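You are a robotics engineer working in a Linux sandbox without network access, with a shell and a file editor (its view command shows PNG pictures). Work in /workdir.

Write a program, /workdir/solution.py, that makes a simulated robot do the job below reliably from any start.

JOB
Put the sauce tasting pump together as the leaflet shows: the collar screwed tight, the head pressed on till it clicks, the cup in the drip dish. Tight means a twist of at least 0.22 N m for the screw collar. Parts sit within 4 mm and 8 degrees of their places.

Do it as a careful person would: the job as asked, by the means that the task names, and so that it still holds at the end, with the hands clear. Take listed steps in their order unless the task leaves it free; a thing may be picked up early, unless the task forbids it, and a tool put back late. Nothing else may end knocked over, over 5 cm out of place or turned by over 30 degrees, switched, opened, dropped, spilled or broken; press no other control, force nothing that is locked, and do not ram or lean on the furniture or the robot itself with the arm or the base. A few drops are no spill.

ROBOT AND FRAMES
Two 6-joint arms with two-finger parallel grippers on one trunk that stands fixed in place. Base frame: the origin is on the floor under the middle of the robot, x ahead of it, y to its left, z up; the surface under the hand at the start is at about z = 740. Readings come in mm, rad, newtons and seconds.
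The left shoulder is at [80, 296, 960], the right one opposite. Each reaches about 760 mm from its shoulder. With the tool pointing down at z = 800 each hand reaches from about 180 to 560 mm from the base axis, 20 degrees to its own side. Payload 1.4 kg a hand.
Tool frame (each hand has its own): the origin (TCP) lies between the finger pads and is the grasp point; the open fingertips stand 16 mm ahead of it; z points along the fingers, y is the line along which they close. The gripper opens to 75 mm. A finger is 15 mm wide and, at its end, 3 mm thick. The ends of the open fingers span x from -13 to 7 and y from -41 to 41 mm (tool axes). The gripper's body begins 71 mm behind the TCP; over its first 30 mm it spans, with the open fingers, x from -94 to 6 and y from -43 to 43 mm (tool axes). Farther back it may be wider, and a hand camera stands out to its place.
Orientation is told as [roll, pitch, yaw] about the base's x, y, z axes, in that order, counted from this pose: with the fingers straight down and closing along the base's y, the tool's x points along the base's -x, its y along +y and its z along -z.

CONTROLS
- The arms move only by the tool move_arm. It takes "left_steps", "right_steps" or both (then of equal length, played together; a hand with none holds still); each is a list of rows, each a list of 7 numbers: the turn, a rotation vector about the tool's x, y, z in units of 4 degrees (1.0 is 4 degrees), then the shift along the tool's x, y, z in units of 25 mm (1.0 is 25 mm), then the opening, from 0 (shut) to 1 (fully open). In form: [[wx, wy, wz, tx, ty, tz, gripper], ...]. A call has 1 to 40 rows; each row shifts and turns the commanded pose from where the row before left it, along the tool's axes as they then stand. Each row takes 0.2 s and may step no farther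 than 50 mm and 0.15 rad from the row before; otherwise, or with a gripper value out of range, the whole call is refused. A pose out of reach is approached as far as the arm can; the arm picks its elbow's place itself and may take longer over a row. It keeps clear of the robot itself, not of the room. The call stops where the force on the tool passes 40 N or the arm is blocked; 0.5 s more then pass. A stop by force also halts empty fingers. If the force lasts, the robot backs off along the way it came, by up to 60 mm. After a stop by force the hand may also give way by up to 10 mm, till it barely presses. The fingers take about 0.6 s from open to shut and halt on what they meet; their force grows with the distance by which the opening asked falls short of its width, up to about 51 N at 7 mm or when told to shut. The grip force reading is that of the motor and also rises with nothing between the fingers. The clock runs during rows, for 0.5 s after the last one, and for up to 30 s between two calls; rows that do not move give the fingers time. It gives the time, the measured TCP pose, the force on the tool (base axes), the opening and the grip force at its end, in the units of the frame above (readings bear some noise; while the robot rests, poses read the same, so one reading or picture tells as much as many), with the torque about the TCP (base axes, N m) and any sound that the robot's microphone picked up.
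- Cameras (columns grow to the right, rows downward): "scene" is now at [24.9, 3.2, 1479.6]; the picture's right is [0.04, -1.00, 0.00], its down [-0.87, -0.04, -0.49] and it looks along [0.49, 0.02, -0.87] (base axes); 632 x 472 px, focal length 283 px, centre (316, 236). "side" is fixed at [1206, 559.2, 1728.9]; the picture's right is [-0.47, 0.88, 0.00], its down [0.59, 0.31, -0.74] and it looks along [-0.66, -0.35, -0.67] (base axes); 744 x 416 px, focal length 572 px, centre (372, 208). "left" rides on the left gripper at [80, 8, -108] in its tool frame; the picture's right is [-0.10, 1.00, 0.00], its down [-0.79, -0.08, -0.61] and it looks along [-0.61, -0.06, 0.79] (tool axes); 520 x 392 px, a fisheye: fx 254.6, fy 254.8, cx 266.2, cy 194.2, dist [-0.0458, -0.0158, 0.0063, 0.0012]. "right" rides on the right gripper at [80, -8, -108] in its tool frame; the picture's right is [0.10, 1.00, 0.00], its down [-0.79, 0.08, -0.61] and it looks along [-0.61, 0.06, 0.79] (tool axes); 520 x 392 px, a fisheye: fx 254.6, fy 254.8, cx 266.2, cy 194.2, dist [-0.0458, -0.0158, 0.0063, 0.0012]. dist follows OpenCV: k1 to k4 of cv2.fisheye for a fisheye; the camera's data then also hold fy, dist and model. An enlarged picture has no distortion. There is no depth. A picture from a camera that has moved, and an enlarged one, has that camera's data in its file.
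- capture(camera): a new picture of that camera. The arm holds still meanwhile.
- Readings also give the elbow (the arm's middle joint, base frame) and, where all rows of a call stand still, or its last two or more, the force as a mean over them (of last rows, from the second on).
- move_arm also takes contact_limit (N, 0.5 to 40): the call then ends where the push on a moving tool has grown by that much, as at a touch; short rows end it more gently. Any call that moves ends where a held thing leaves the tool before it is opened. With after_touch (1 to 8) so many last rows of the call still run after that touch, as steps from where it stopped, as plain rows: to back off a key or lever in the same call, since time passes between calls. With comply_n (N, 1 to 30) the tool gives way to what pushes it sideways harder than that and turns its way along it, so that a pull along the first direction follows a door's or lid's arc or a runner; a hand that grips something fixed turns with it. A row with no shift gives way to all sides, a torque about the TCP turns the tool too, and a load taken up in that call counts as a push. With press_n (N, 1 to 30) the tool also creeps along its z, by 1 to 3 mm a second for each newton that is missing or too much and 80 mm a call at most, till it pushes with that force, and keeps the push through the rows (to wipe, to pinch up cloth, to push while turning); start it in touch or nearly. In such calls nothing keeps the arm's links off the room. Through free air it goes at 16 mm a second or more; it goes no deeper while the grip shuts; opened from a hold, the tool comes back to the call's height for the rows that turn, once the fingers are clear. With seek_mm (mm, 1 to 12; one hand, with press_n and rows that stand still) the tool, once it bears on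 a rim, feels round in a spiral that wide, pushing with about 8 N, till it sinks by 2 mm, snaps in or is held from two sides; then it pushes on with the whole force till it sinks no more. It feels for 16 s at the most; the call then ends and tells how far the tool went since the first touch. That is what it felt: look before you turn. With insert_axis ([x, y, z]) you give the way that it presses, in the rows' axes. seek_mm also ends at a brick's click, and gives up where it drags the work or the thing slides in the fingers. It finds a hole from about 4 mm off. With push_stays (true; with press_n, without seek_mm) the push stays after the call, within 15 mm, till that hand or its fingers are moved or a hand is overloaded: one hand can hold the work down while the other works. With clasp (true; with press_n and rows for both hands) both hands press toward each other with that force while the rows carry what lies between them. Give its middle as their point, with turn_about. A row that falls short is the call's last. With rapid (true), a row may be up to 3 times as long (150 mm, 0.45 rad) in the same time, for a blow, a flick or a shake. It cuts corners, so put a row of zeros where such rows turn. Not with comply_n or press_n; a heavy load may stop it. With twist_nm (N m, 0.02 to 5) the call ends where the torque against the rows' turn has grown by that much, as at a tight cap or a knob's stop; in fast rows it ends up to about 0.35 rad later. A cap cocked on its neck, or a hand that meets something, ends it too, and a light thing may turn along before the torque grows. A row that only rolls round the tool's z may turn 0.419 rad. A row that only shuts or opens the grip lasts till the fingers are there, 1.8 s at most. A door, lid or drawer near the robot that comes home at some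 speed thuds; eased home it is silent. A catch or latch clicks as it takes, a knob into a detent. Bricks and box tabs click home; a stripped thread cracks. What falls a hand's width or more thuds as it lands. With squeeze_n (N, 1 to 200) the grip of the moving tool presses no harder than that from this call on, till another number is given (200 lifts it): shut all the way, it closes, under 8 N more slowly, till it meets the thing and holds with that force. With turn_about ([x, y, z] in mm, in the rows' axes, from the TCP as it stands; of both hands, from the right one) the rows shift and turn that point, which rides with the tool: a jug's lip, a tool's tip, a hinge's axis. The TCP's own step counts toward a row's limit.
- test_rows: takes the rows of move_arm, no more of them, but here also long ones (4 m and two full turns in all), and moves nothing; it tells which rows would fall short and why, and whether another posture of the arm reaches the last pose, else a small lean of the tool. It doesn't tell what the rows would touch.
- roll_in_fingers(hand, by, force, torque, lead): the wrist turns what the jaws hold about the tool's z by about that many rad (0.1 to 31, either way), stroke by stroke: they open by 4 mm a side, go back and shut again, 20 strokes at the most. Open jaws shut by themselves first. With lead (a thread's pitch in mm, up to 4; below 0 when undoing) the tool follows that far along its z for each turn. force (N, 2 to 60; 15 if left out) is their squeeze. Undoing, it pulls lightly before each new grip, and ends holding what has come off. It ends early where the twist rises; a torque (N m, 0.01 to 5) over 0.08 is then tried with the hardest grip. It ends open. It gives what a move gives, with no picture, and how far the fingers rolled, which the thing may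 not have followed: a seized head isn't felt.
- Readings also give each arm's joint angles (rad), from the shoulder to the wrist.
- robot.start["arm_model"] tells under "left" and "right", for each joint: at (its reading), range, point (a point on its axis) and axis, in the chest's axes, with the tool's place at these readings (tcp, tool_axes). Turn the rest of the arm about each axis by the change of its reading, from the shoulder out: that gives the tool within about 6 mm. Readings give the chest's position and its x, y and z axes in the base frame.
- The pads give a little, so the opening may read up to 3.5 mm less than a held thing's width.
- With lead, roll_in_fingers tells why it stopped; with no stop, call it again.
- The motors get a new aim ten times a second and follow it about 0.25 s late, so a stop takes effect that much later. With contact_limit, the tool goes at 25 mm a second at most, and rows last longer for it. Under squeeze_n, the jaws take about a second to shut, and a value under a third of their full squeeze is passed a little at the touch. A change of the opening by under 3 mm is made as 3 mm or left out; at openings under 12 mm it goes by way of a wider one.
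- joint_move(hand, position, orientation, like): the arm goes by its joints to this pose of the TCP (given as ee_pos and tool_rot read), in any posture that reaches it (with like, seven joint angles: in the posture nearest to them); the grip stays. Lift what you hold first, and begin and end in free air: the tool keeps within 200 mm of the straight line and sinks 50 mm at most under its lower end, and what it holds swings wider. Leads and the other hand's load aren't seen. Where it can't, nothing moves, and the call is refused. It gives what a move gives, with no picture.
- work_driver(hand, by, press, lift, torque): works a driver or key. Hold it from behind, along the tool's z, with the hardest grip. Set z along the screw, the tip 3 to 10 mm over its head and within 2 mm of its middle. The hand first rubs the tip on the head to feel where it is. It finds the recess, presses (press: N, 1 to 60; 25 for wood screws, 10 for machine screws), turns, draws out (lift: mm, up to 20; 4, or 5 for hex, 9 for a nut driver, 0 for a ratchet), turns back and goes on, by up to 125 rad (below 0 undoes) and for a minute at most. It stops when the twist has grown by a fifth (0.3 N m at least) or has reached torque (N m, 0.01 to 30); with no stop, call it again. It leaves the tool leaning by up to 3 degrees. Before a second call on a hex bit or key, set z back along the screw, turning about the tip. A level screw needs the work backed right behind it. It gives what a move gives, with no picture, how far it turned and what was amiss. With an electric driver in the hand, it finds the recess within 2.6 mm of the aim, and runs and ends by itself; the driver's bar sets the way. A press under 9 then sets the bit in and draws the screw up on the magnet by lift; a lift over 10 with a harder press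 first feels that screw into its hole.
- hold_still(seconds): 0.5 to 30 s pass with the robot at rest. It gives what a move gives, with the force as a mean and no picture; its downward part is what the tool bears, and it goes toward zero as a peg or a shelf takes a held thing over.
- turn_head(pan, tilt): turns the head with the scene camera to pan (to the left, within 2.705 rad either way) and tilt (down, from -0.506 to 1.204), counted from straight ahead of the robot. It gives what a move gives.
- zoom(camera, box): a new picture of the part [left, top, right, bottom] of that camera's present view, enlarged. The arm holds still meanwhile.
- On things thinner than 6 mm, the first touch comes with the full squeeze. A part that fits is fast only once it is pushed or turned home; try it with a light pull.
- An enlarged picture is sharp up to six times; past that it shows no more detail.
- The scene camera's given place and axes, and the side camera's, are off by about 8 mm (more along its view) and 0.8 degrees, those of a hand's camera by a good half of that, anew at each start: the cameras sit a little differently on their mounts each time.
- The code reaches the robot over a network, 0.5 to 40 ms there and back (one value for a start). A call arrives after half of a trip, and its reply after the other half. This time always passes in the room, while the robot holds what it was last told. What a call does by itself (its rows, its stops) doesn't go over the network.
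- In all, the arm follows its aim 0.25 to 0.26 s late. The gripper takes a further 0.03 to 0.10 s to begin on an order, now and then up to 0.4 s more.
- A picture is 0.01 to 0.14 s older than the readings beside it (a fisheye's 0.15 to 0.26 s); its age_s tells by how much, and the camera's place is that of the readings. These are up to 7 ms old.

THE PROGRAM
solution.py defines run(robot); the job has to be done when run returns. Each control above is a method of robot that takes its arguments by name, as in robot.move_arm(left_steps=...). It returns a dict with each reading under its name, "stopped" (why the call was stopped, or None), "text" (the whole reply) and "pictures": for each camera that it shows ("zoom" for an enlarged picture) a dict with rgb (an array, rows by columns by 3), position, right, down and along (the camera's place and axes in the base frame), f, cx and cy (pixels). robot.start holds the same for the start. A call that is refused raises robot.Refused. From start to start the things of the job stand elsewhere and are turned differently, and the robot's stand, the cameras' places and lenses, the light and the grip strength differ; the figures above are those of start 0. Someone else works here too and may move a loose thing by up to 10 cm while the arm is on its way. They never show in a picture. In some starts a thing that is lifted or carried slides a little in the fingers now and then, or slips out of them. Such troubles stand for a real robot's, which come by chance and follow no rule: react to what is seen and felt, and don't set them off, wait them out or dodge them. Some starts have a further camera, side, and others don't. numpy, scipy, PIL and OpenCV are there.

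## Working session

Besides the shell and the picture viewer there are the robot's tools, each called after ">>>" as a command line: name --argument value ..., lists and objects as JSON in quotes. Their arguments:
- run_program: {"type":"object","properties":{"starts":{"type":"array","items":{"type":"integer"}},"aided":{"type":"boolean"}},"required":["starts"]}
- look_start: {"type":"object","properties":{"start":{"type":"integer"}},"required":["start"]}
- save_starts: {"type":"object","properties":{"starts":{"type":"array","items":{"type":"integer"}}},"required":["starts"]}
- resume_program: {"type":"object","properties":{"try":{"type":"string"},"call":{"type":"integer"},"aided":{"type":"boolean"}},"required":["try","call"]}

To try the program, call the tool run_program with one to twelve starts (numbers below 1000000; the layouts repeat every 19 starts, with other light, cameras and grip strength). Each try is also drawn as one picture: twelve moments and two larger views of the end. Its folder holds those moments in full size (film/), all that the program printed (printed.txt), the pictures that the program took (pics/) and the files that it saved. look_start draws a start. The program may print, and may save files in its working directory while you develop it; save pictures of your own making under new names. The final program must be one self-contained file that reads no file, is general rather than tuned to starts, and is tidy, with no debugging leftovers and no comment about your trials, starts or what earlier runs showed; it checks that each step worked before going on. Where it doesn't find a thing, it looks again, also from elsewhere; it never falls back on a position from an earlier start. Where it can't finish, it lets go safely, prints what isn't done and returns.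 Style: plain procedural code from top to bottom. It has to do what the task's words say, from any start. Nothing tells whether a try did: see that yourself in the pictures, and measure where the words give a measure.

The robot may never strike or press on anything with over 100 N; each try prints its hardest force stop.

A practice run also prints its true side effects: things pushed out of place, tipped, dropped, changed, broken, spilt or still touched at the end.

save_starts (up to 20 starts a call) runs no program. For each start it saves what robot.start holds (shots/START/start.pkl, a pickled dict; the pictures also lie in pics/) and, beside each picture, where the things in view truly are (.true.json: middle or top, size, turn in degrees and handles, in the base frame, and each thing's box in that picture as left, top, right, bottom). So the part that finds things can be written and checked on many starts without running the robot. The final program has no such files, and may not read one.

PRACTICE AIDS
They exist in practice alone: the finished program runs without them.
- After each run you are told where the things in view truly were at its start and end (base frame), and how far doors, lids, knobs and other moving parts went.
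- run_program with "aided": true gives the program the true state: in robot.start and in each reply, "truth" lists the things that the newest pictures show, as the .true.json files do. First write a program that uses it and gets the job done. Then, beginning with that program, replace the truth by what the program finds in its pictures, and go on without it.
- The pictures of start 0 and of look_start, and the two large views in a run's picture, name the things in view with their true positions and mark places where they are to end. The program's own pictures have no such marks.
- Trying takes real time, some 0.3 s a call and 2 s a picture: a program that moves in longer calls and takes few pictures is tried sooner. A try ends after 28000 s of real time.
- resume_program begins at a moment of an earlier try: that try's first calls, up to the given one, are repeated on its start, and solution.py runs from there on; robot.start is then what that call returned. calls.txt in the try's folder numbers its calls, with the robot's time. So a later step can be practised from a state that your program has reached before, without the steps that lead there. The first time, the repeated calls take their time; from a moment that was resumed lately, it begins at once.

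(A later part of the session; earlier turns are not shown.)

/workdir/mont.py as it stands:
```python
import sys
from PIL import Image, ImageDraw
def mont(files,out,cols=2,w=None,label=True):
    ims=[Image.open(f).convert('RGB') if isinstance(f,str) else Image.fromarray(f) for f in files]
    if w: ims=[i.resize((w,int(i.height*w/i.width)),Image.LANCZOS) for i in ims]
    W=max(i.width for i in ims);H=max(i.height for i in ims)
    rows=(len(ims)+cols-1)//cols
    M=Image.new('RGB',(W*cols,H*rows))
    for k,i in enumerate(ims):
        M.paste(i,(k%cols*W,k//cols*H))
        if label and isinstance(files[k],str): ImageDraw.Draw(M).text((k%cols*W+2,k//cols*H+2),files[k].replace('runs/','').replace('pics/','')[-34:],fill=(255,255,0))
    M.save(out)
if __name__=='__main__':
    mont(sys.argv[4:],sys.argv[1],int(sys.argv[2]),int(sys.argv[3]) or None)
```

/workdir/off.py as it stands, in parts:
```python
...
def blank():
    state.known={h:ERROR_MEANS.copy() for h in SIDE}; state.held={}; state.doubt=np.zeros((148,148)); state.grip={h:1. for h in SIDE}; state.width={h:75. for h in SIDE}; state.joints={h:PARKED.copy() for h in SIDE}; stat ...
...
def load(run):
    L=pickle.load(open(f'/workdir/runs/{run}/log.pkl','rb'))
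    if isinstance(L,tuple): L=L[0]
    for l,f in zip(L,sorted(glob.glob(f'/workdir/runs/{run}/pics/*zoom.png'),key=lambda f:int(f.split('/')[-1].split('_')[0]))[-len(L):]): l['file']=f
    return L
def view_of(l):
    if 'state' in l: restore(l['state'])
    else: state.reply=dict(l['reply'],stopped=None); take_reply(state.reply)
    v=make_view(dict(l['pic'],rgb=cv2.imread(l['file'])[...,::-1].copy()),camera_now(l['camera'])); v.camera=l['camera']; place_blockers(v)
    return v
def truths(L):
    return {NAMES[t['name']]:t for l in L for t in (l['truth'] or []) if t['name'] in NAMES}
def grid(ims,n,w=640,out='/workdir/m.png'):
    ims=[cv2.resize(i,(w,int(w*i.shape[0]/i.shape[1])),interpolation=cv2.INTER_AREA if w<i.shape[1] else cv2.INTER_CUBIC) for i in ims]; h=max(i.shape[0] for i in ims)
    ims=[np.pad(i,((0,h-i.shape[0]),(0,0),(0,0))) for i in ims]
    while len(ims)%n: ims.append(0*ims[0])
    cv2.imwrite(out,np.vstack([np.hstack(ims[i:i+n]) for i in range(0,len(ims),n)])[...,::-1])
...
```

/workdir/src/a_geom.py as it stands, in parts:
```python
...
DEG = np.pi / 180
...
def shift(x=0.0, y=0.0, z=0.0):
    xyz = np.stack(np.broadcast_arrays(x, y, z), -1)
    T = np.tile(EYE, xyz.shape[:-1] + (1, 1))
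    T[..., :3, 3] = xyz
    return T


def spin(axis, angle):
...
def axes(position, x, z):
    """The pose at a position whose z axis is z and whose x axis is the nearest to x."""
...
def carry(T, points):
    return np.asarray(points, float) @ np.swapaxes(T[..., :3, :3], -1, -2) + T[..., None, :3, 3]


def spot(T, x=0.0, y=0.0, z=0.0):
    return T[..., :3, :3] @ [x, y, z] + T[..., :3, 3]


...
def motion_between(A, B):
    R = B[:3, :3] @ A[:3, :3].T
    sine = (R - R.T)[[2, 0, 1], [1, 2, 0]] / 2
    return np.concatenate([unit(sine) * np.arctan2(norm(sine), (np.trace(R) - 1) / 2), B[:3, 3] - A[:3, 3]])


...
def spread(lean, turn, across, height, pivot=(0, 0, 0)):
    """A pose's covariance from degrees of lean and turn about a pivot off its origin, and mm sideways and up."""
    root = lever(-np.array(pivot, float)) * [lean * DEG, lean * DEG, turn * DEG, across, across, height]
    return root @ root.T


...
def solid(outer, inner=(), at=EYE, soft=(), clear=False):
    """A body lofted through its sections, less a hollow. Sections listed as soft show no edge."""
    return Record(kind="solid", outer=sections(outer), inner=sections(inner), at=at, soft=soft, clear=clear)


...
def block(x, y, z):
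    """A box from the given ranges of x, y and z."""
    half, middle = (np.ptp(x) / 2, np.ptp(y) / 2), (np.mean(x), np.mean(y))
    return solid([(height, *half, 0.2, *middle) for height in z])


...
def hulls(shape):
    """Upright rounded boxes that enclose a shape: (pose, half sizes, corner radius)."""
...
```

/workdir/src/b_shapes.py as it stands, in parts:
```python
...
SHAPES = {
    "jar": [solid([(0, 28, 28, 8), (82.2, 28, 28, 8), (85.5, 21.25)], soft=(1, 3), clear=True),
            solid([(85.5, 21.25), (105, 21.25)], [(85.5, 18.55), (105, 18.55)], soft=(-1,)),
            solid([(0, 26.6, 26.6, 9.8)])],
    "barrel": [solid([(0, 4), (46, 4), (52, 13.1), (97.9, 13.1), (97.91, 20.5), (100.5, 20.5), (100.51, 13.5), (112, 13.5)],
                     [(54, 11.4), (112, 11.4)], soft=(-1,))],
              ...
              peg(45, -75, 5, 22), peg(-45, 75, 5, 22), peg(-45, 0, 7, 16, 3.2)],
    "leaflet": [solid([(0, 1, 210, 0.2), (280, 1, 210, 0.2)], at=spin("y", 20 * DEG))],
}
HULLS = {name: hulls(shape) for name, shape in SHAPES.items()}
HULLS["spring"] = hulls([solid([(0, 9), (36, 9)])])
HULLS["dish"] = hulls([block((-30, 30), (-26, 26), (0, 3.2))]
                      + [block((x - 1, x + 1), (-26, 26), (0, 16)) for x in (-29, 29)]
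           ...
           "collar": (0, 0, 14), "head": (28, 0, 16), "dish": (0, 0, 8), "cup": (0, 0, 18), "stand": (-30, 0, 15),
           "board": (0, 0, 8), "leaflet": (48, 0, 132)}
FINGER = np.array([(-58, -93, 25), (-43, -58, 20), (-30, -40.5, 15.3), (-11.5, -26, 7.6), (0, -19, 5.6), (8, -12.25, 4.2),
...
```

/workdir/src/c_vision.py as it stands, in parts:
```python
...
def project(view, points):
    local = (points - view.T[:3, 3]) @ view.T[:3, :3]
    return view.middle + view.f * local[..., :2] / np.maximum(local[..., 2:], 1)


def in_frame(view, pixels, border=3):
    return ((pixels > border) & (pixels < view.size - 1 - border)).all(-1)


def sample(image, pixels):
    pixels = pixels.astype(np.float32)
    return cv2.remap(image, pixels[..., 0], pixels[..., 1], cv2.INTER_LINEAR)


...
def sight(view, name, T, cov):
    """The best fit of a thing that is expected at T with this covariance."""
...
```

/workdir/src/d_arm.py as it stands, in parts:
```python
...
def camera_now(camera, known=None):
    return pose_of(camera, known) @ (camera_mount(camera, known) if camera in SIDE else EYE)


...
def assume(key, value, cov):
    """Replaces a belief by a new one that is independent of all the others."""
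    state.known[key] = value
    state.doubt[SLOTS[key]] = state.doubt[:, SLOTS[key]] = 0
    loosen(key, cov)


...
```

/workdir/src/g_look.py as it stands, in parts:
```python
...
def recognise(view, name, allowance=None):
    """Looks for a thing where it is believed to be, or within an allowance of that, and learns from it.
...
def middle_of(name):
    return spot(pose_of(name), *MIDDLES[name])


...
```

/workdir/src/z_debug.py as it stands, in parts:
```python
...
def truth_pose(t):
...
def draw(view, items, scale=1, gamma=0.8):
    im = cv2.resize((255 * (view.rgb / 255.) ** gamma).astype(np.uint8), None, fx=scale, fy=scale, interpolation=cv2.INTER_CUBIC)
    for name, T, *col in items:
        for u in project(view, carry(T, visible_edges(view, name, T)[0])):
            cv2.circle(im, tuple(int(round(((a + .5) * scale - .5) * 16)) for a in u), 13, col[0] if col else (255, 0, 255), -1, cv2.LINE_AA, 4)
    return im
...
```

```bash
cd /workdir; cat src/z_debug.py src/y_dev.py src/y_dev2.py off.py /tmp/show.py /tmp/plan19.py
```

```text
import pickle, time, traceback
np.set_printoptions(precision=2, suppress=True, linewidth=170)
LOG = []
NAMES = {"square pump jar": "jar", "pump barrel": "barrel", "valve ball": "ball", "pump spring": "spring", "pump piston": "piston",
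         "screw collar": "collar", "pump head": "head", "drip dish": "dish", "tasting cup": "cup", "pump stand": "stand",
         "drying board": "board", "pump leaflet": "leaflet"}
def truth_pose(t):
    n = NAMES[t["name"]]; c = np.array(t["centre"]); yaw = t["yaw"] * DEG; tilt = t["tilt"] * DEG
    if n == "stand": return shift(c[0], c[1], 740) @ spin("z", yaw + 90 * DEG) @ shift(33)
    if n == "board": return shift(c[0], c[1], 740) @ spin("z", yaw + 90 * DEG)
    if n == "leaflet": return shift(c[0], c[1], 740) @ spin("z", yaw + 90 * DEG) @ shift(-96)
    if n == "ball": return shift(*c)
    if n == "head": return shift(*c) @ spin("z", yaw - 90 * DEG) @ shift(-28.3, 0, -16)
    if tilt > 0.8: return shift(*c) @ spin("z", yaw - 90 * DEG) @ spin("y", tilt) @ shift(z=-t["size"][2] / 2)
    return shift(*c) @ spin("z", yaw) @ shift(z=-t["size"][2] / 2)
def draw(view, items, scale=1, gamma=0.8):
    im = cv2.resize((255 * (view.rgb / 255.) ** gamma).astype(np.uint8), None, fx=scale, fy=scale, interpolation=cv2.INTER_CUBIC)
    for name, T, *col in items:
        for u in project(view, carry(T, visible_edges(view, name, T)[0])):
            cv2.circle(im, tuple(int(round(((a + .5) * scale - .5) * 16)) for a in u), 13, col[0] if col else (255, 0, 255), -1, cv2.LINE_AA, 4)
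    return im
import copy
def snapshot():
    d={k:copy.deepcopy(v) for k,v in vars(state).items() if k not in("robot","reply","lenses")}
    d["reply"]={a:b for a,b in state.reply.items() if a not in("pictures","truth")}; d["doubt"]=d["doubt"].astype(np.float64)
    return d
def restore(d):
    for k,v in d.items(): setattr(state,k,copy.deepcopy(v))
VERBOSE=True
def report(view,name,T,cov,fit):
    m=motion_between(T,fit.T); m[3:]=spot(fit.T,*MIDDLES.get(name,(0,0,0)))-spot(T,*MIDDLES.get(name,(0,0,0)))
    if LOG: LOG[-1].setdefault("fits",[]).append((name,T,fit.T,fit.quality))
    if VERBOSE: print(f"      #{len(LOG)-1} {view.camera[0]} {name} q{fit.quality:.2f} sh{fit.share:.2f} s{surprise(T,cov,fit.T):.0f} d{np.round(m[:3]/DEG,1)}{np.round(m[3:],1)}")
class Spy:
    def __init__(self, robot): self.r = robot; self.start = robot.start; self.Refused = robot.Refused; self.calls = 0; self.truth = {NAMES[t['name']]: t for t in robot.start.get('truth', []) if t['name'] in NAMES}
    def __getattr__(self, name):
        def f(**k):
            r = getattr(self.r, name)(**k); self.calls += 1
            for t in r.get("truth", []):
                if t["name"] in NAMES: self.truth[NAMES[t["name"]]] = t
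            if name == "zoom":
                p = r["pictures"]["zoom"]
                LOG.append(dict(camera=k["camera"], call=self.calls, pic={a: b for a, b in p.items() if a != "rgb"}, truth=r.get("truth"), state=snapshot()))
            elif r.get("stopped") or "out of reach" in r["text"] or "sound" in r["text"]:
                print("   !!", self.calls, name, r.get("stopped"), [l for l in r["text"].split("\n") if "reach" in l or "sound" in l])
            return r
        return f
def begin(robot):
    state.robot, state.known, state.held, state.doubt = robot, {}, {}, np.zeros((148, 148))
    state.joints, state.width, state.aim, state.grip = {}, {}, {}, {hand: 1.0 for hand in SIDE}
    for hand in SIDE:
        assume(hand, ERROR_MEANS.copy(), np.diag(ERROR_SIZES ** 2))
    state.lenses = robot.start["pictures"]
    take_reply(robot.start)
MARKS=[]
def note(*a): print("   ",*[round(float(x),2) if isinstance(x,(float,np.floating)) else x for x in a])
def mark(label):
    MARKS.append(dict(label=label,call=state.robot.calls,t=state.reply["t"],state=snapshot(),lenses={c:{**l,"rgb":np.zeros(l["rgb"].shape[:2]+(0,))} for c,l in state.lenses.items()},truth=dict(state.robot.truth)))
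    print(f"== {label} at call {state.robot.calls} t {state.reply['t']:.0f}")
def resume(robot):
    import glob
    for f in sorted(glob.glob("/workdir/runs/*/marks.pkl"))[::-1]:
        for m in pickle.load(open(f,"rb")):
            if abs(m["t"]-robot.start["t"])<1.5 and norm(np.subtract(m["state"]["reply"]["left_ee_pos"],robot.start["left_ee_pos"]))<1.5 and norm(np.subtract(m["state"]["reply"]["right_ee_pos"],robot.start["right_ee_pos"]))<1.5:
                restore(m["state"]); state.robot=robot; state.lenses=m["lenses"]; robot.calls=m["call"]; robot.truth={**m["truth"],**robot.truth}; take_reply(dict(robot.start,stopped=None))
                print("resumed",f,m["label"]); return m["label"]
    raise SystemExit(f"no mark for t={robot.start['t']}")
def save():
    pickle.dump(LOG, open("log.pkl", "wb")); pickle.dump(MARKS, open("marks.pkl", "wb"))
def aided_survey():
    robot=state.robot
    for h in SIDE: travel(h, PARKED)
    command("turn_head", pan=0, tilt=1.05)
    p = robot.capture(camera="scene")["pictures"]["scene"]
    assume("scene", axes(p["position"], p["right"], p["along"]), spread(0.6, 0.6, 6, 8))
    photograph("scene", np.array([450, 0, 740.]), 300)
    T = {n: truth_pose(t) for n, t in robot.truth.items()}
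    assume("stand", T["stand"], spread(0.02, 1, 10, 0.3))
    recognise(photograph("scene", middle_of("stand"), 110), "stand")
    photograph("scene", spot(T["stand"], 120, 200, 130), 240)
    views=[photograph("scene", spot(T["stand"], x, y), 150) for x in (-160, 60) for y in (-400, -130, 130, 400)]
    T = {n: truth_pose(t) for n, t in robot.truth.items()}
    for n in T:
        if n=="stand": continue
        lying=robot.truth[n]["tilt"]>3
        assume(n, T[n], spread(3 if lying else .3, 3 if n in("jar","dish","head","board","barrel","leaflet") else 10 if n=="spring" else .3, 4, 1.5 if lying else .3, T[n][:3,:3]@MIDDLES[n]))
    for n in T:
        if n not in("stand","leaflet"): recognise(min(views,key=lambda v:np.abs(project(v,middle_of(n))/v.size-.5).max()),n)
def against_truth():
    print("   off truth:",{n:np.round(middle_of(n)-spot(truth_pose(t),*MIDDLES[n])).tolist() for n,t in state.robot.truth.items() if n in state.known and n!="leaflet"})
def resume_log(robot, run):
    l=[l for l in pickle.load(open(f"/workdir/runs/{run}/log.pkl","rb")) if l["state"]["reply"]["t"]<=robot.start["t"]+.01][-1]
    restore(l["state"]); state.robot=robot; state.lenses=pickle.load(open("/workdir/runs/018_start0/marks.pkl","rb"))[0]["lenses"]; state.aim={}; take_reply(dict(robot.start,stopped=None))
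TRACE=[]
def run(robot):
    robot=Spy(robot)
    try:
        todo=list(SEATS)
        if robot.start["t"]>0:
            todo=todo[todo.index(resume(robot)):]
        else:
            begin(robot); global VERBOSE; VERBOSE=False
            aided_survey()
            for h in SIDE: calibrate(h)
            against_truth(); VERBOSE=True
        for n in todo[:2]:
            mark(n)
            if n=='ball': settle_upright('jar',749.5); settle_upright('barrel',756.6)
            if n=='spring': centre_barrel()
            plan=best_carry(n,pose_of(n),turned_copies(n,seat_of(n)),SEATS[n].entry)
            note("plan",plan.hand,plan.cost,np.degrees(np.arccos(-(plan.start@plan.grasp)[2,2])))
            take(plan); put(n)
            if n in("ball","spring"):
                forget(n); travel(OTHER[plan.hand],PARKED)
                look_from(plan.hand,spot(pose_of("barrel"),z=100),[(0,0,-1)],150); photograph(plan.hand,spot(pose_of("barrel"),z=100),30)
            note({k:(t["centre"],t["tilt"],t["yaw"]) for k,t in robot.truth.items() if k in (n,"barrel")})
        mark(todo[2])
    except Exception: traceback.print_exc()
    save()
def run(robot):
    robot=Spy(robot)
    try:
        label=resume(robot); n="head"; hand=state.held[n]
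        set_fingers(hand,0,200)
        T0=tool_now(hand)
        for k in range(30):
            m=way_to(hand,shift(z=spot(tool_now(hand))[2]-T0[2,3])@T0)*0.9; l=lag(hand); m+=l/-l[5]*5 if -l[5]>14 else [0,0,0,0,0,-5]
            shove(hand,m); r=state.reply
            snd=[x for x in r["text"].split("\n") if "sound" in x or "click" in x or "microphone" in x or "heard" in x]
            print(k,(motion_between(T0,tool_now(hand))/([DEG]*3+[1]*3)).round(1),lag(hand)[3:].round(0),r[hand+"_contact_force"],snd)
            if k%4==3 or snd: photograph(OTHER[hand],spot(pose_of("piston"),z=50),50); print("     ",[robot.truth[k]["centre"] for k in("piston","head","jar")],robot.truth["head"]["tilt"])
            if snd: print(r["text"][-300:]); break
        mark("pressed")
    except Exception: traceback.print_exc()
    save()
import glob,sys,json
for f in sorted(glob.glob('/workdir/src/[a-x]_*.py'))+['/workdir/src/z_debug.py']: exec(compile(open(f).read(),f,'exec'))
sys.path.insert(0,'/workdir')
from mont import mont
def blank():
    state.known={h:ERROR_MEANS.copy() for h in SIDE}; state.held={}; state.doubt=np.zeros((148,148)); state.grip={h:1. for h in SIDE}; state.width={h:75. for h in SIDE}; state.joints={h:PARKED.copy() for h in SIDE}; state.aim={}
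def layout(k):
    blank(); t=json.load(open('/workdir/truth19.json'))[str(k)]
    for n,x in t.items():
        if n in NAMES: state.known[NAMES[n]]=truth_pose(x)
    if 'stand' not in state.known: state.known['stand']=shift(*{1:(391,-50),16:(441,0)}[k],740)
    if 'leaflet' not in state.known: state.known['leaflet']=state.known['stand']@shift(75,230)
def load(run):
    L=pickle.load(open(f'/workdir/runs/{run}/log.pkl','rb'))
    if isinstance(L,tuple): L=L[0]
    for l,f in zip(L,sorted(glob.glob(f'/workdir/runs/{run}/pics/*zoom.png'),key=lambda f:int(f.split('/')[-1].split('_')[0]))[-len(L):]): l['file']=f
    return L
def view_of(l):
    if 'state' in l: restore(l['state'])
    else: state.reply=dict(l['reply'],stopped=None); take_reply(state.reply)
    v=make_view(dict(l['pic'],rgb=cv2.imread(l['file'])[...,::-1].copy()),camera_now(l['camera'])); v.camera=l['camera']; place_blockers(v)
    return v
def truths(L):
    return {NAMES[t['name']]:t for l in L for t in (l['truth'] or []) if t['name'] in NAMES}
def grid(ims,n,w=640,out='/workdir/m.png'):
    ims=[cv2.resize(i,(w,int(w*i.shape[0]/i.shape[1])),interpolation=cv2.INTER_AREA if w<i.shape[1] else cv2.INTER_CUBIC) for i in ims]; h=max(i.shape[0] for i in ims)
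    ims=[np.pad(i,((0,h-i.shape[0]),(0,0),(0,0))) for i in ims]
    while len(ims)%n: ims.append(0*ims[0])
    cv2.imwrite(out,np.vstack([np.hstack(ims[i:i+n]) for i in range(0,len(ims),n)])[...,::-1])
def crop(v,items,p,r,S=3):
    im=draw(v,items,S,0.7); u=project(v,p)*S; h=int(r*v.f/norm(p-spot(v.T))*S)
    im=np.pad(im,((h,h),(h,h),(0,0))); u=np.clip(u.astype(int)+h,h,np.array(im.shape[1::-1])-h)
    return im[u[1]-h:u[1]+h,u[0]-h:u[0]+h].copy()
exec(open('/workdir/off.py').read())
L=load(sys.argv[1]); ims=[]
for k in map(int,sys.argv[4:]):
    v=view_of(L[k]); im=draw(v,[(n,F) for n,T,F,q in L[k].get('fits',[])] if sys.argv[3]!='raw' else [],1,0.7)
    cv2.putText(im,str(k),(4,22),0,0.8,(255,255,0),2); ims.append(im)
n=int(sys.argv[2]); grid(ims,n,min(640,1600//n))
exec(open('/workdir/off.py').read())
for k in range(19):
    layout(k); out=[]; t0=time.time()
    for n in SEATS:
        if n not in state.known: continue
        if len(sys.argv)<2 or n in sys.argv:
            b=best_carry(n,state.known[n],turned_copies(n,seat_of(n)),SEATS[n].entry)
            tilt=lambda T:int(np.degrees(np.arccos(-T[2,2]))*np.sign(-T[2,0]))
            out.append(f"{n[:4]} "+(f"{b.hand[0]} {b.cost:.2f} {tilt(b.start@b.grasp)}/{tilt(b.goal@b.grasp)}" if b.cost<9 else "NONE"))
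        state.known[n]=seat_of(n)
        if n in('ball','spring'): forget(n)
    print(k,'|'.join(out),round(time.time()-t0))
```

View /workdir/start0/pics/000_scene.png

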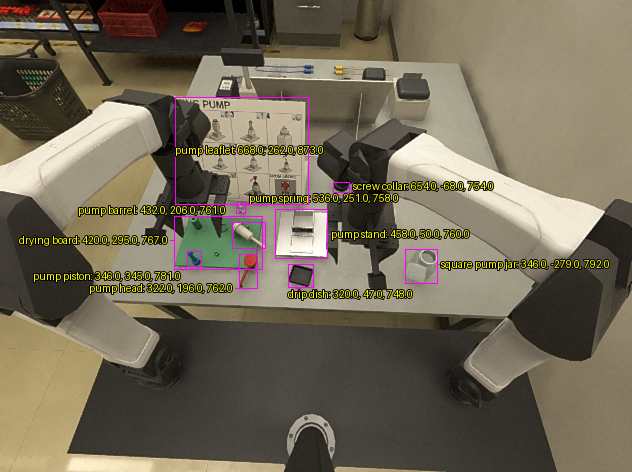

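```bash
cd /workdir; ls runs | tr '\n' ' '; ls shots/3 shots/3/pics; python3 - <<'E'
import json
t=json.load(open('truth19.json'))
for k in range(19):
    print(k,' | '.join(f"{n.split()[-1][:4]} {int(x['centre'][0])},{int(x['centre'][1])},{x['centre'][2]-740:.0f} y{x['yaw']:.0f}"+(f" t{x['tilt']:.0f}" if x['tilt']>2 else '') for n,x in t[str(k)].items()))
print(t['0']['pump leaflet'])
E
```

```text
001_start0 003_start0 004_start0 005_start0 005_start14 006_start18 006_start4 007_start11 007_start4 008_start0 008_start11 008_start14 008_start4 008_start7 008_start9 009_start0 009_start4 010_start0 010_start4 011_start20 011_start21 011_start22 011_start24 011_start25 011_start26 011_start27 011_start28 011_start29 012_start0 012_start19 013_start0 014_start0 015_start0 016_start0 017_start0 018_start0 019_start0 020_start0 021_start0 022_start0 023_start0 024_start0 025_start0 shots/3:
pics
start.pkl

shots/3/pics:
000_left.json
000_left.png
000_left.true.json
000_right.json
000_right.png
000_right.true.json
000_scene.json
000_scene.png
000_scene.true.json
000_side.json
000_side.png
000_side.true.json
0 jar 346,-279,52 y164 | barr 432,206,21 y148 t81 | ball 296,395,6 y151 | spri 536,251,18 y106 | pist 346,345,41 y-146 | dish 320,47,8 y77 | cup 528,-211,18 y-43 | coll 654,-68,14 y-55 | head 322,196,22 y-109 t7 | boar 420,295,27 y-90 | stan 458,50,20 y-90 | leaf 668,262,133 y-91
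1 jar 462,-265,52 y147 | barr 315,197,21 y48 t81 | ball 229,81,14 y-109 | spri 449,135,18 y19 | pist 468,27,33 y-121 | dish 309,-334,8 y-25 | cup 542,-381,18 y57 | coll 570,-296,14 y153 | head 439,338,16 y-174 | boar 311,136,27 y-87
2 jar 520,-61,52 y-114 | barr 410,337,13 y-166 t82 | ball 249,118,6 y-176 | spri 209,487,18 y-11 | pist 244,-49,33 y104 | dish 233,-149,8 y48 | cup 458,-203,18 y176 | coll 218,-265,14 y87 | head 401,166,16 y92 | stan 358,50,20 y-90 | boar 250,277,27 y-98 | leaf 564,290,133 y-90
3 jar 296,-77,52 y-36 | barr 411,504,13 y-155 t82 | ball 226,472,6 y168 | spri 314,353,26 y-106 | pist 311,410,41 y123 | dish 272,-262,8 y41 | cup 467,-91,18 y171 | coll 186,-115,14 y-21 | head 407,215,16 y-92 | boar 320,345,27 y-90 | stan 358,100,20 y-90 | leaf 564,340,133 y-90
4 jar 392,-282,52 y-96 | barr 456,363,13 y-52 t82 | ball 312,212,14 y-180 | spri 299,-50,18 y-125 | pist 351,282,33 y-75 | dish 533,-527,8 y-105 | cup 392,-476,18 y7 | coll 304,-111,14 y-90 | head 343,96,24 y63 | boar 385,123,27 y-91 | stan 458,-100,20 y-90 | leaf 662,113,133 y-91
5 jar 504,-321,52 y-172 | barr 204,-10,13 y5 t82 | ball 364,215,14 y-62 | spri 227,211,18 y143 | pist 346,344,33 y-109 | dish 195,-384,8 y134 | cup 467,-440,18 y178 | coll 268,-234,14 y171 | head 383,92,24 y-67 | boar 356,143,27 y-91 | stan 358,-100,20 y-90 | leaf 567,144,133 y-92
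6 jar 512,-207,52 y-15 | barr 291,120,21 y-95 t91 | ball 237,65,6 y-50 | spri 486,113,18 y91 | pist 464,58,33 y-92 | dish 438,-391,8 y-38 | cup 408,-230,18 y15 | coll 305,-270,14 y129 | head 362,299,22 y-139 t7 | boar 370,195,27 y-90 | stan 408,-50,20 y-90 | leaf 613,171,133 y-91
7 jar 295,-86,52 y113 | barr 432,223,21 y104 t81 | ball 240,76,6 y-46 | spri 258,134,18 y-17 | pist 404,317,41 y-92 | dish 387,-211,8 y68 | cup 554,-213,18 y137 | coll 560,-62,14 y166 | head 318,493,16 y-143 | boar 389,269,27 y-82 | stan 408,50,20 y-90 | leaf 614,290,133 y-90
8 jar 520,-301,52 y-129 | barr 296,14,18 y-85 t86 | ball 229,246,6 y129 | spri 260,-89,18 y133 | pist 427,73,33 y-165 | dish 310,-412,8 y26 | cup 366,-209,18 y-90 | coll 567,-185,14 y118 | head 416,169,24 y-119 | boar 384,243,27 y-104 | stan 408,-50,20 y-90 | leaf 609,180,133 y-91
9 jar 577,-102,52 y33 | barr 507,315,16 y-29 t76 | ball 349,190,6 y-65 | spri 379,315,26 y107 | pist 434,499,33 y74 | dish 376,-71,8 y-110 | cup 466,-104,18 y2 | coll 301,106,14 y-106 | head 473,228,22 y96 t7 | boar 407,325,27 y-81 | stan 458,100,20 y-90 | leaf 660,367,133 y-90
10 jar 385,-275,52 y171 | barr 426,308,13 y-123 t81 | ball 354,329,6 y-30 | spri 370,51,18 y-119 | pist 292,100,41 y-78 | dish 369,-409,8 y-36 | cup 505,-211,18 y39 | coll 605,-195,14 y134 | head 242,188,16 y122 t72 | stan 358,-50,20 y-90 | boar 320,195,27 y-90 | leaf 558,163,133 y-89
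11 jar 579,-314,52 y1 | barr 398,317,21 y52 t82 | ball 574,-24,6 y-3 | spri 285,79,18 y-24 | pist 441,171,41 y131 | dish 339,-183,8 y-151 | cup 336,-89,18 y-100 | coll 597,-147,14 y-13 | head 380,456,16 y106 | boar 415,224,27 y-91 | stan 458,0,20 y-90 | leaf 664,240,133 y-90
12 jar 402,-422,52 y1 | barr 428,273,17 y-56 t76 | ball 427,17,6 y-164 | spri 315,33,26 y20 | pist 468,319,33 y58 | dish 398,-305,8 y-18 | cup 612,-270,18 y-81 | coll 252,-104,14 y-66 | head 290,326,16 y-36 | boar 370,145,27 y-90 | stan 408,-100,20 y-90 | leaf 609,111,133 y-88
13 jar 208,-260,52 y27 | barr 196,245,13 y27 t82 | ball 199,128,6 y92 | spri 362,253,26 y-39 | pist 228,45,33 y-118 | dish 270,-363,8 y-24 | cup 372,-323,18 y-139 | coll 221,-125,14 y-6 | head 337,435,16 y-90 | boar 331,221,27 y-84 | stan 358,0,20 y-90 | leaf 566,226,133 y-89
14 jar 606,-179,52 y78 | barr 470,285,21 y-106 t81 | ball 301,-103,6 y-23 | spri 319,-59,18 y180 | pist 323,253,33 y141 | dish 493,-233,8 y15 | cup 550,-329,18 y124 | coll 321,-400,14 y105 | head 380,207,24 y156 | boar 425,244,27 y-92 | stan 458,-50,20 y-90 | leaf 654,210,133 y-92
15 jar 457,-152,52 y-81 | barr 347,357,21 y-37 t81 | ball 272,319,14 y-84 | spri 321,235,26 y171 | pist 274,-101,33 y161 | dish 335,-335,8 y9 | cup 303,-197,18 y7 | coll 329,-130,14 y-176 | head 350,165,24 y94 | boar 330,259,27 y-88 | stan 408,0,20 y-90 | leaf 601,277,133 y-89
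16 jar 341,-101,52 y-49 | barr 366,272,16 y104 t76 | ball 443,394,14 y171 | spri 368,368,18 y99 | pist 365,210,8 y88 t95 | dish 542,-277,8 y-15 | cup 403,-249,18 y8 | coll 499,-183,14 y22 | head 557,373,24 y16 | boar 496,288,27 y-83
17 jar 330,-150,52 y25 | barr 277,470,13 y-84 t82 | spri 255,174,18 y-118 | pist 263,89,33 y-158 | dish 249,-12,8 y43 | cup 476,-274,18 y71 | coll 561,-195,14 y-118 | head 394,204,22 y32 t7 | stan 408,50,20 y-90 | boar 381,310,27 y-88 | leaf 614,290,133 y-90
18 jar 407,-136,52 y163 | barr 342,504,13 y46 t82 | spri 326,186,18 y-97 | pist 406,271,41 y-44 | dish 597,-138,8 y-172 | cup 282,-71,18 y-96 | coll 469,-249,14 y-18 | head 249,81,16 y40 | boar 384,342,27 y-87 | stan 408,50,20 y-90 | leaf 599,189,133 y-90
{'name': 'pump leaflet', 'centre': [668.0, 262.0, 873.0], 'size': [420.0, 193.0, 265.0], 'yaw': -91.0, 'tilt': 0, 'foot_top_z': [740.0, 1005.0], 'box': [156, 223, 420, 376]}
```

```bash
cd /workdir; cat > /tmp/a.py <<'E'
exec(open('/workdir/off.py').read())
L=load('011_start21')
for i,l in enumerate(L): print(i,l.get('tag'),l['camera'],l['pic']['f'],l['pic']['cx'],l['pic']['cy'],l.keys() if i==0 else '')
ims=[cv2.imread(l['file'])[...,::-1] for l in L[:11]]
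print([i.shape for i in ims])
grid(ims,4,420)
E
python3 /tmp/a.py
```

```text
0 wide scene 672.0 316.0 234.6 dict_keys(['camera', 'call', 'pic', 'truth', 'reply', 'tag', 'poses', 'held', 'errors', 'scene', 'file'])
1 stand scene 1454.5 408.6 107.5 
2 leaflet scene 756.0 561.3 350.9 
3 tile scene 1172.5 -235.5 -62.6 
4 tile scene 1172.5 188.4 -62.6 
5 tile scene 1172.5 597.8 -62.6 
6 tile scene 1172.5 1026.4 -62.6 
7 tile scene 1336.1 -232.8 236.0 
8 tile scene 1336.1 189.8 236.0 
9 tile scene 1336.1 595.9 236.0 
10 tile scene 1336.1 1018.5 236.0 
11 cal left 470.1 260.4 273.8 
12 cal left 338.9 267.5 419.5 
13 cal left 833.8 224.7 277.6 
14 cal left 401.1 259.0 465.4 
15 cal left 422.6 257.4 482.5 
16 cal left 403.3 260.4 467.1 
17 cal left 381.0 257.4 450.3 
18 cal left 400.7 267.9 466.6 
19 cal left 420.2 258.9 480.3 
20 cal right 470.1 260.4 273.8 
21 cal right 344.6 260.4 422.5 
22 cal right 837.4 234.2 266.5 
23 cal right 366.3 258.9 438.8 
24 cal right 368.1 254.6 441.2 
25 cal right 387.3 267.9 456.3 
26 cal right 374.5 259.0 445.0 
27 cal right 403.3 257.5 467.4 
28 cal right 427.6 263.5 486.5 
29 barrel left 545.3 260.6 535.4 
30 barrel left 459.4 260.4 511.0 
31 ball left 443.1 260.4 498.1 
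32 ball left 1180.7 274.7 717.5 
33 spring left 451.4 262.1 505.9 
34 spring left 835.2 260.8 707.6 
35 piston left 435.2 249.6 493.6 
36 piston left 620.4 264.3 628.8 
37 head left 434.6 260.4 487.7 
38 head left 451.2 265.1 506.2 
39 board left 331.6 256.2 413.3 
40 board left 389.7 263.3 457.3 
41 jar right 437.8 263.5 494.6 
42 jar right 445.6 252.7 500.5 
43 collar right 459.4 260.4 511.0 
44 collar right 633.3 262.4 555.2 
45 dish right 451.2 265.1 505.2 
46 dish right 686.3 254.8 648.6 
47 cup right 445.8 262.0 500.5 
48 cup right 650.1 258.8 587.1 
[(472, 632, 3), (472, 632, 3), (472, 632, 3), (472, 632, 3), (472, 632, 3), (472, 632, 3), (472, 632, 3), (472, 632, 3), (472, 632, 3), (472, 632, 3), (472, 632, 3)]
```

View /workdir/m.png

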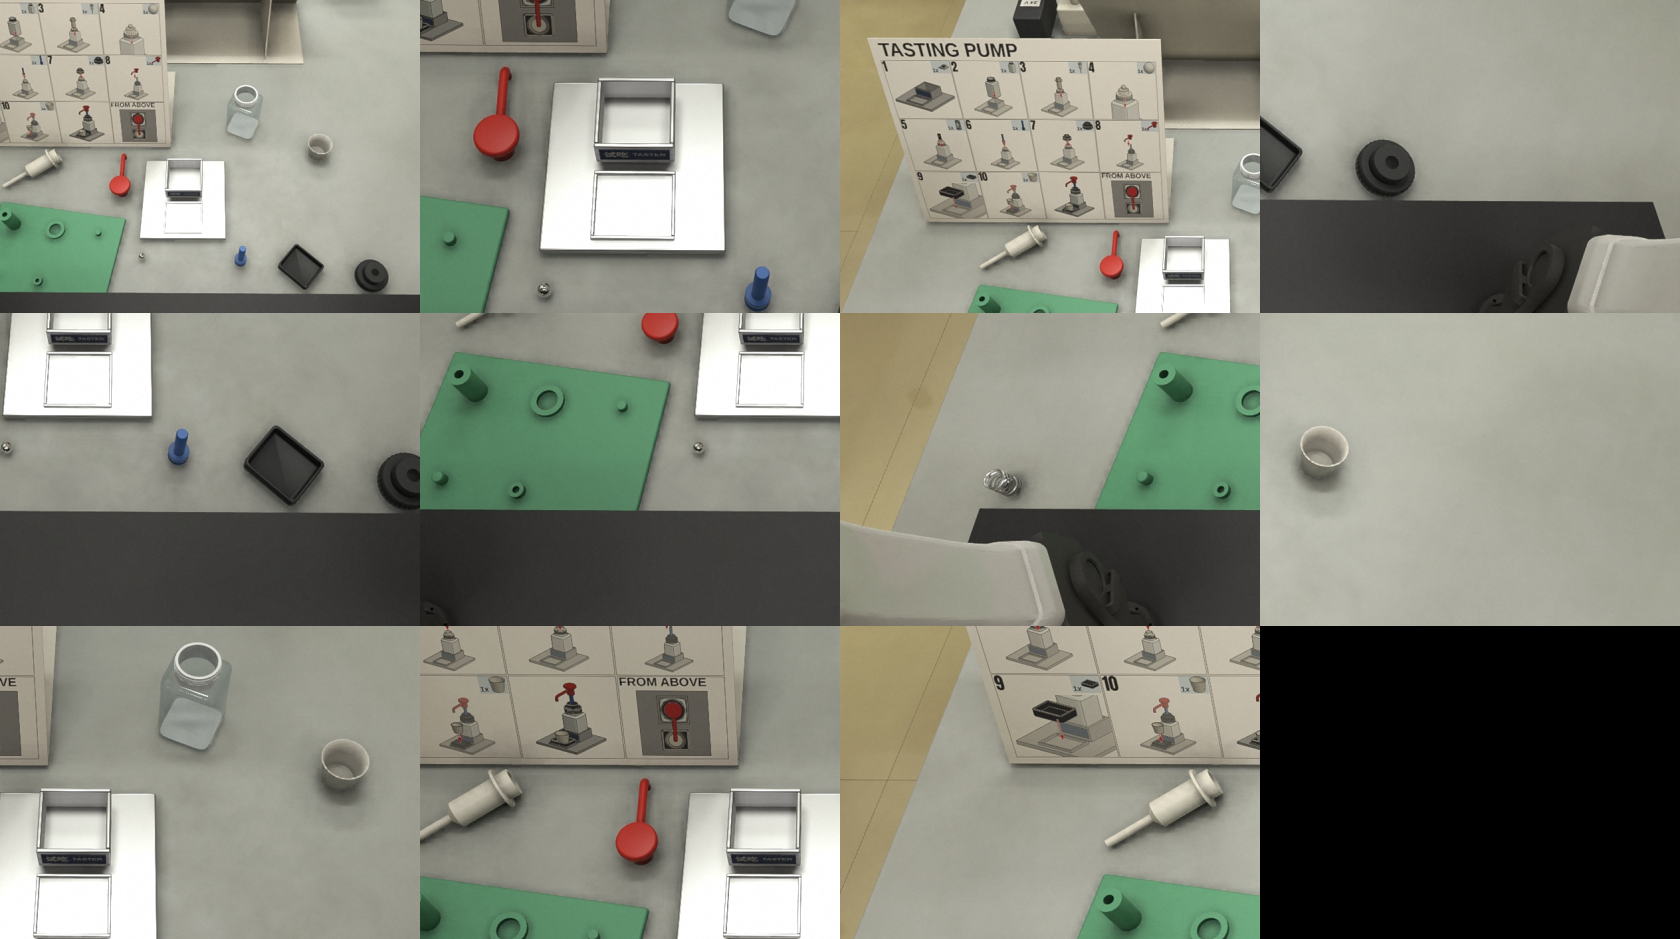

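```bash
cd /workdir; cat >> off.py <<'E'
def old_views(run):
    L=load(run); blank(); p=L[0]['pic']; assume('scene',axes(p['position'],p['right'],p['along']),spread(.6,.6,6,8))
    return L,[view_of(l) for l in L[:11]]
E
cat > /tmp/a.py <<'E'
exec(open('/workdir/off.py').read())
VERBOSE=False
ims=[]
for run in ['011_start21','011_start24','011_start28']:
    L,V=old_views(run); T={n:truth_pose(t) for n,t in truths(L).items()}
    assume('stand',T['stand'],spread(.02,.3,.5,.3))
    for n in ('jar','collar','dish','cup','board'):
        assume(n,T[n],spread(.02,.5,.5,.3))
    for n in ('stand','board','jar','collar','dish','cup'):
        for v in V[:2]+V[3:]:
            v.T=camera_now('scene')
            if in_frame(v,project(v,middle_of(n)),40): recognise(v,n)
    v=V[2]; v.T=camera_now('scene'); v.blockers={}
    f=sight(v,'leaflet',T['leaflet'],spread(3,1,3,1))
    print(f.quality,motion_between(T['leaflet'],f.T)/([DEG]*3+[1]*3),truths(L)['leaflet'])
    im=draw(v,[('leaflet',f.T)],2)
    for p in [(193,-210,0),(193,210,0),(0,-210,0),(96,-210,0)]:
        cv2.circle(im,tuple((2*project(v,spot(T['leaflet'],*p))).astype(int).tolist()),3,(255,0,0),-1)
    ims.append(im)
grid(ims[:2],2,900)
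E
python3 /tmp/a.py
```

```text
0.7100069744194051 [ 0.28  4.25  0.17  3.5  -1.07  0.29] {'name': 'pump leaflet', 'centre': [564.0, 290.0, 873.0], 'size': [420.0, 193.0, 265.0], 'yaw': -90.0, 'tilt': 0, 'foot_top_z': [740.0, 1005.0]}
0.7891085712714966 [-0.08  4.42  0.19  4.26 -0.01  0.28] {'name': 'pump leaflet', 'centre': [567.0, 144.0, 873.0], 'size': [420.0, 193.0, 265.0], 'yaw': -92.0, 'tilt': 0, 'foot_top_z': [740.0, 1005.0]}
0.7321665796434716 [ 0.25  2.86 -0.24  4.83 -1.75  0.2 ] {'name': 'pump leaflet', 'centre': [660.0, 367.0, 873.0], 'size': [420.0, 193.0, 265.0], 'yaw': -90.0, 'tilt': 0, 'foot_top_z': [740.0, 1005.0]}
```

View /workdir/m.png

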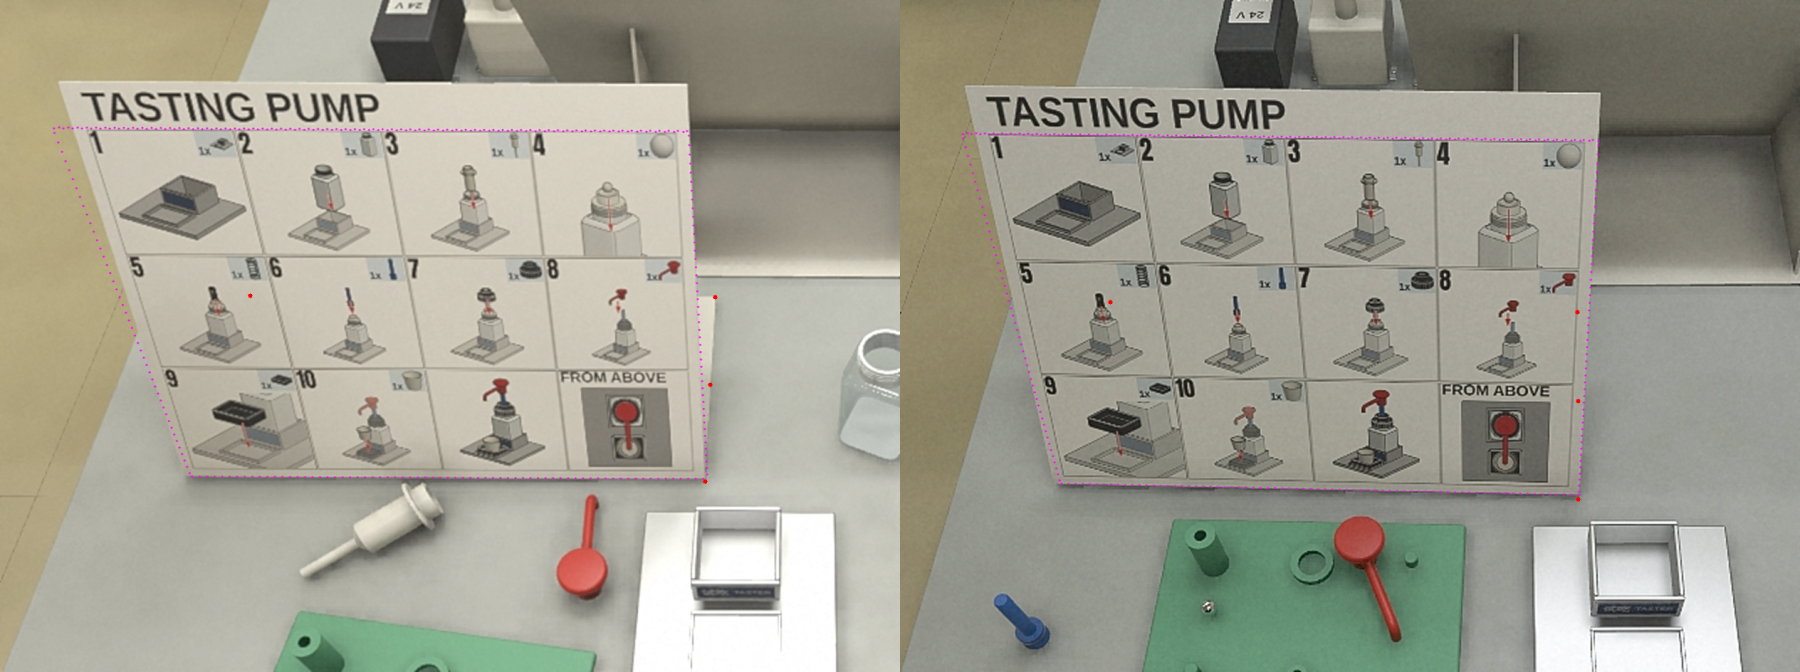

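```bash
cd /workdir; cat > /tmp/a.py <<'E'
exec(open('/workdir/off.py').read())
VERBOSE=False
ims=[]
SHAPES['leaflet']=[solid([(0,0.1,210,.05),(320,0.1,210,.05)],at=shift(z=3)@spin('y',35*DEG))]
for run in ['011_start21','011_start24','011_start28']:
    L,V=old_views(run); T={n:truth_pose(t) for n,t in truths(L).items()}
    assume('stand',T['stand'],spread(.02,.3,.5,.3))
    for n in ('jar','collar','dish','cup','board'):
        assume(n,T[n],spread(.02,.5,.5,.3))
    for n in ('stand','board','jar','collar','dish','cup'):
        for v in V[:2]+V[3:]:
            v.T=camera_now('scene')
            if in_frame(v,project(v,middle_of(n)),40): recognise(v,n)
    v=V[2]; v.T=camera_now('scene'); v.blockers={}
    f=sight(v,'leaflet',T['leaflet'],spread(2,1,3,1))
    print(f.quality,motion_between(T['leaflet'],f.T)/([DEG]*3+[1]*3))
    P=f.T@SHAPES['leaflet'][0].at
    y,z=np.meshgrid(np.arange(220,-220,-.5),np.arange(330,-10,-.5))
    px=project(v,carry(P,np.stack([0*y,y,z],-1).reshape(-1,3))).reshape(*y.shape,2)
    im=sample(v.rgb,px); ims.append(im); g=im.mean(2)
    for ax,c in ((0,y[0]),(1,z[:,0])):
        m=np.median(g,ax); m=cv2.GaussianBlur(m[None],(0,0),8)[0]-m
        print([c[i] for i in range(3,len(m)-3) if m[i]>6 and m[i]==m[i-3:i+4].max()])
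grid(ims[:2],2,700)
E
python3 /tmp/a.py
```

```text
0.5298227404884241 [-0.4  -1.34 -0.25  1.2   0.38  0.09]
[np.float64(207.0), np.float64(150.5), np.float64(135.0), np.float64(118.0), np.float64(105.5), np.float64(50.0), np.float64(3.0), np.float64(-51.0), np.float64(-53.0), np.float64(-99.5), np.float64(-136.5), np.float64(-150.0), np.float64(-155.0), np.float64(-200.5), np.float64(-211.5)]
[np.float64(301.5), np.float64(268.5), np.float64(180.0), np.float64(92.5), np.float64(7.0), np.float64(-2.0)]
0.5380269058038191 [ 0.65 -0.05  0.69  7.37 -0.82  0.85]
[np.float64(54.5), np.float64(45.5), np.float64(5.0), np.float64(-48.0), np.float64(-51.5), np.float64(-98.0), np.float64(-135.5), np.float64(-149.0), np.float64(-151.5), np.float64(-154.5), np.float64(-200.5), np.float64(-211.0)]
[np.float64(298.0), np.float64(263.5), np.float64(174.0), np.float64(103.0), np.float64(101.0), np.float64(87.0), np.float64(1.5), np.float64(-7.0)]
0.5506328547925408 [-0.67 -1.92 -0.88  2.17  1.93  0.23]
[np.float64(207.5), np.float64(136.5), np.float64(134.5), np.float64(106.0), np.float64(59.0), np.float64(50.0), np.float64(3.0), np.float64(-51.0), np.float64(-53.0), np.float64(-99.5), np.float64(-155.5), np.float64(-201.0), np.float64(-211.0), np.float64(-214.0), np.float64(-217.5)]
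[np.float64(303.0), np.float64(270.5), np.float64(182.0), np.float64(109.0), np.float64(93.0), np.float64(7.0), np.float64(-1.5)]
```

View /workdir/m.png

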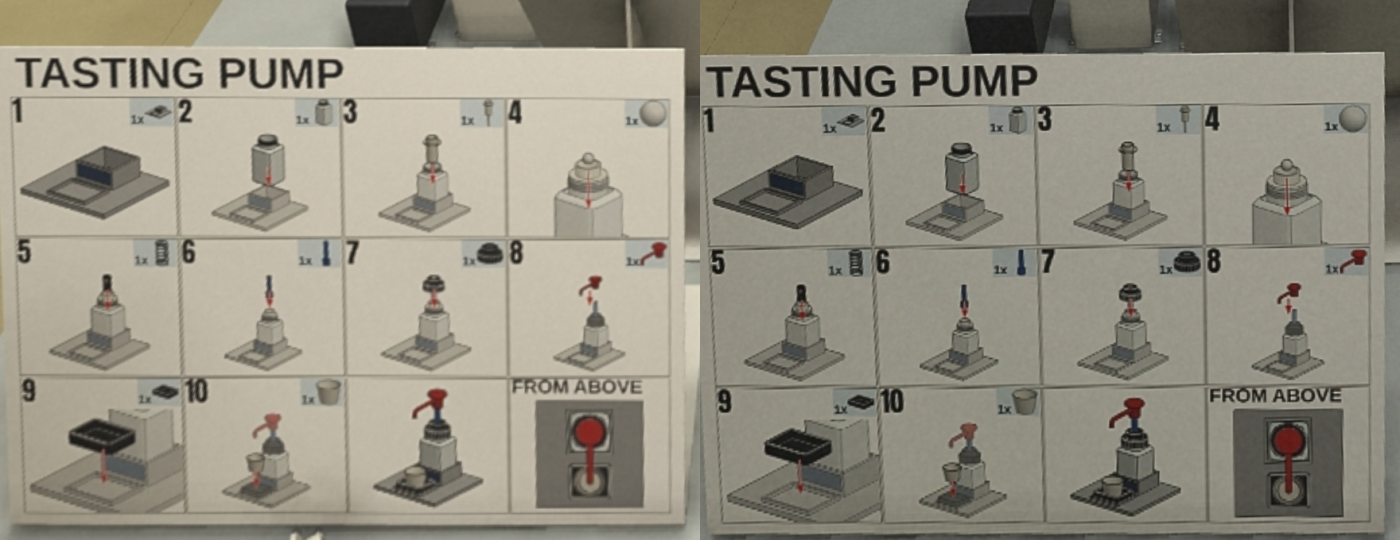

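```bash
cd /workdir; sed -i "s/(320,0.1,210,.05)\],at=shift(z=3)@spin('y',35\*DEG)/(297,0.1,210,.05)],at=shift(z=4)@spin('y',29*DEG)/; s/print(\[c\[i\]/print([float(c[i])/" /tmp/a.py; python3 /tmp/a.py
```

```text
0.7899975569306182 [-0.19  1.42 -0.38  9.19  0.46  0.02]
[208.5, 142.5, 132.0, 107.0, 50.5, 4.0, -49.5, -52.0, -99.0, -150.0, -155.0, -200.5, -211.0]
[297.5, 264.5, 195.5, 175.5, 87.0, -1.0]
0.8926869725004394 [ 0.24  3.52  0.41  6.32 -0.83  1.35]
[207.5, 107.0, 50.0, 4.0, -48.5, -53.0, -98.5, -150.0, -154.5, -201.0, -211.0]
[298.0, 265.0, 175.5, 103.0, 87.5, 1.0, -7.0]
0.849271940431092 [1.01 1.08 0.94 8.92 4.38 1.65]
[211.0, 201.0, 136.5, 126.5, 102.0, 53.5, 46.0, 1.5, -51.0, -53.5, -100.0, -150.5, -155.5, -201.0, -211.0, -217.5]
[297.5, 265.0, 177.0, 103.5, 88.0]
```

```bash
cd /workdir; python3 - <<'E'
import re
s=open('src/b_shapes.py').read()
s=s.replace('''    "leaflet": [solid([(0, 1, 210, 0.2), (280, 1, 210, 0.2)], at=spin("y", 20 * DEG))],
''','''    "leaflet": [solid([(z, 0.3, half, 0.2) for z in heights], at=spin("y", 30 * DEG), clear=True)
                for half, heights in ((210, (0, 305)), (202, (8, 96, 184, 272)), (101, (8, 272)), (0.3, (8, 272)))],
''')
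s=s.replace('''HULLS["dish"] =''','''HULLS["leaflet"] = hulls([SHAPES["leaflet"][0], block((-4, 190), (-210, 210), (0, 14))])
HULLS["dish"] =''')
s=s.replace('"leaflet": (48, 0, 132)','"leaflet": (76, 0, 132)')
open('src/b_shapes.py','w').write(s)
E
sed -i "s/^SHAPES\['leaflet'\].*//" /tmp/a.py; sed -i "s/shift(-96)/shift(-92)/" src/z_debug.py;  python3 /tmp/a.py
```

```text
0.7948424066626396 [ 0.5  -0.92  0.42 -0.56  0.92  0.02]
[212.5, 202.5, 161.0, 137.5, 127.5, 102.5, 52.0, 47.0, 1.5, -53.5, -100.0, -150.5, -155.5, -200.5, -210.5]
[306.0, 273.0, 204.5, 184.5, 95.5, 7.0, -2.0]
0.7950737862840581 [ 0.09 -1.17  0.44 -0.29  2.47  1.22]
[212.5, 202.0, 136.0, 127.0, 101.0, 45.5, -0.5, -56.0, -102.5, -153.5, -155.5, -158.0, -203.5, -213.5]
[306.0, 273.0, 184.0, 112.0, 95.0, 6.5, -2.0]
0.8135846320544039 [ 0.97  0.02  0.83  0.2   3.8  -0.46]
[211.0, 201.0, 136.5, 126.5, 102.0, 53.5, 46.5, 1.5, -53.5, -99.5, -150.5, -155.5, -200.5, -210.5, -216.5]
[305.5, 273.0, 185.0, 111.5, 96.0, 8.5, -2.0]
```

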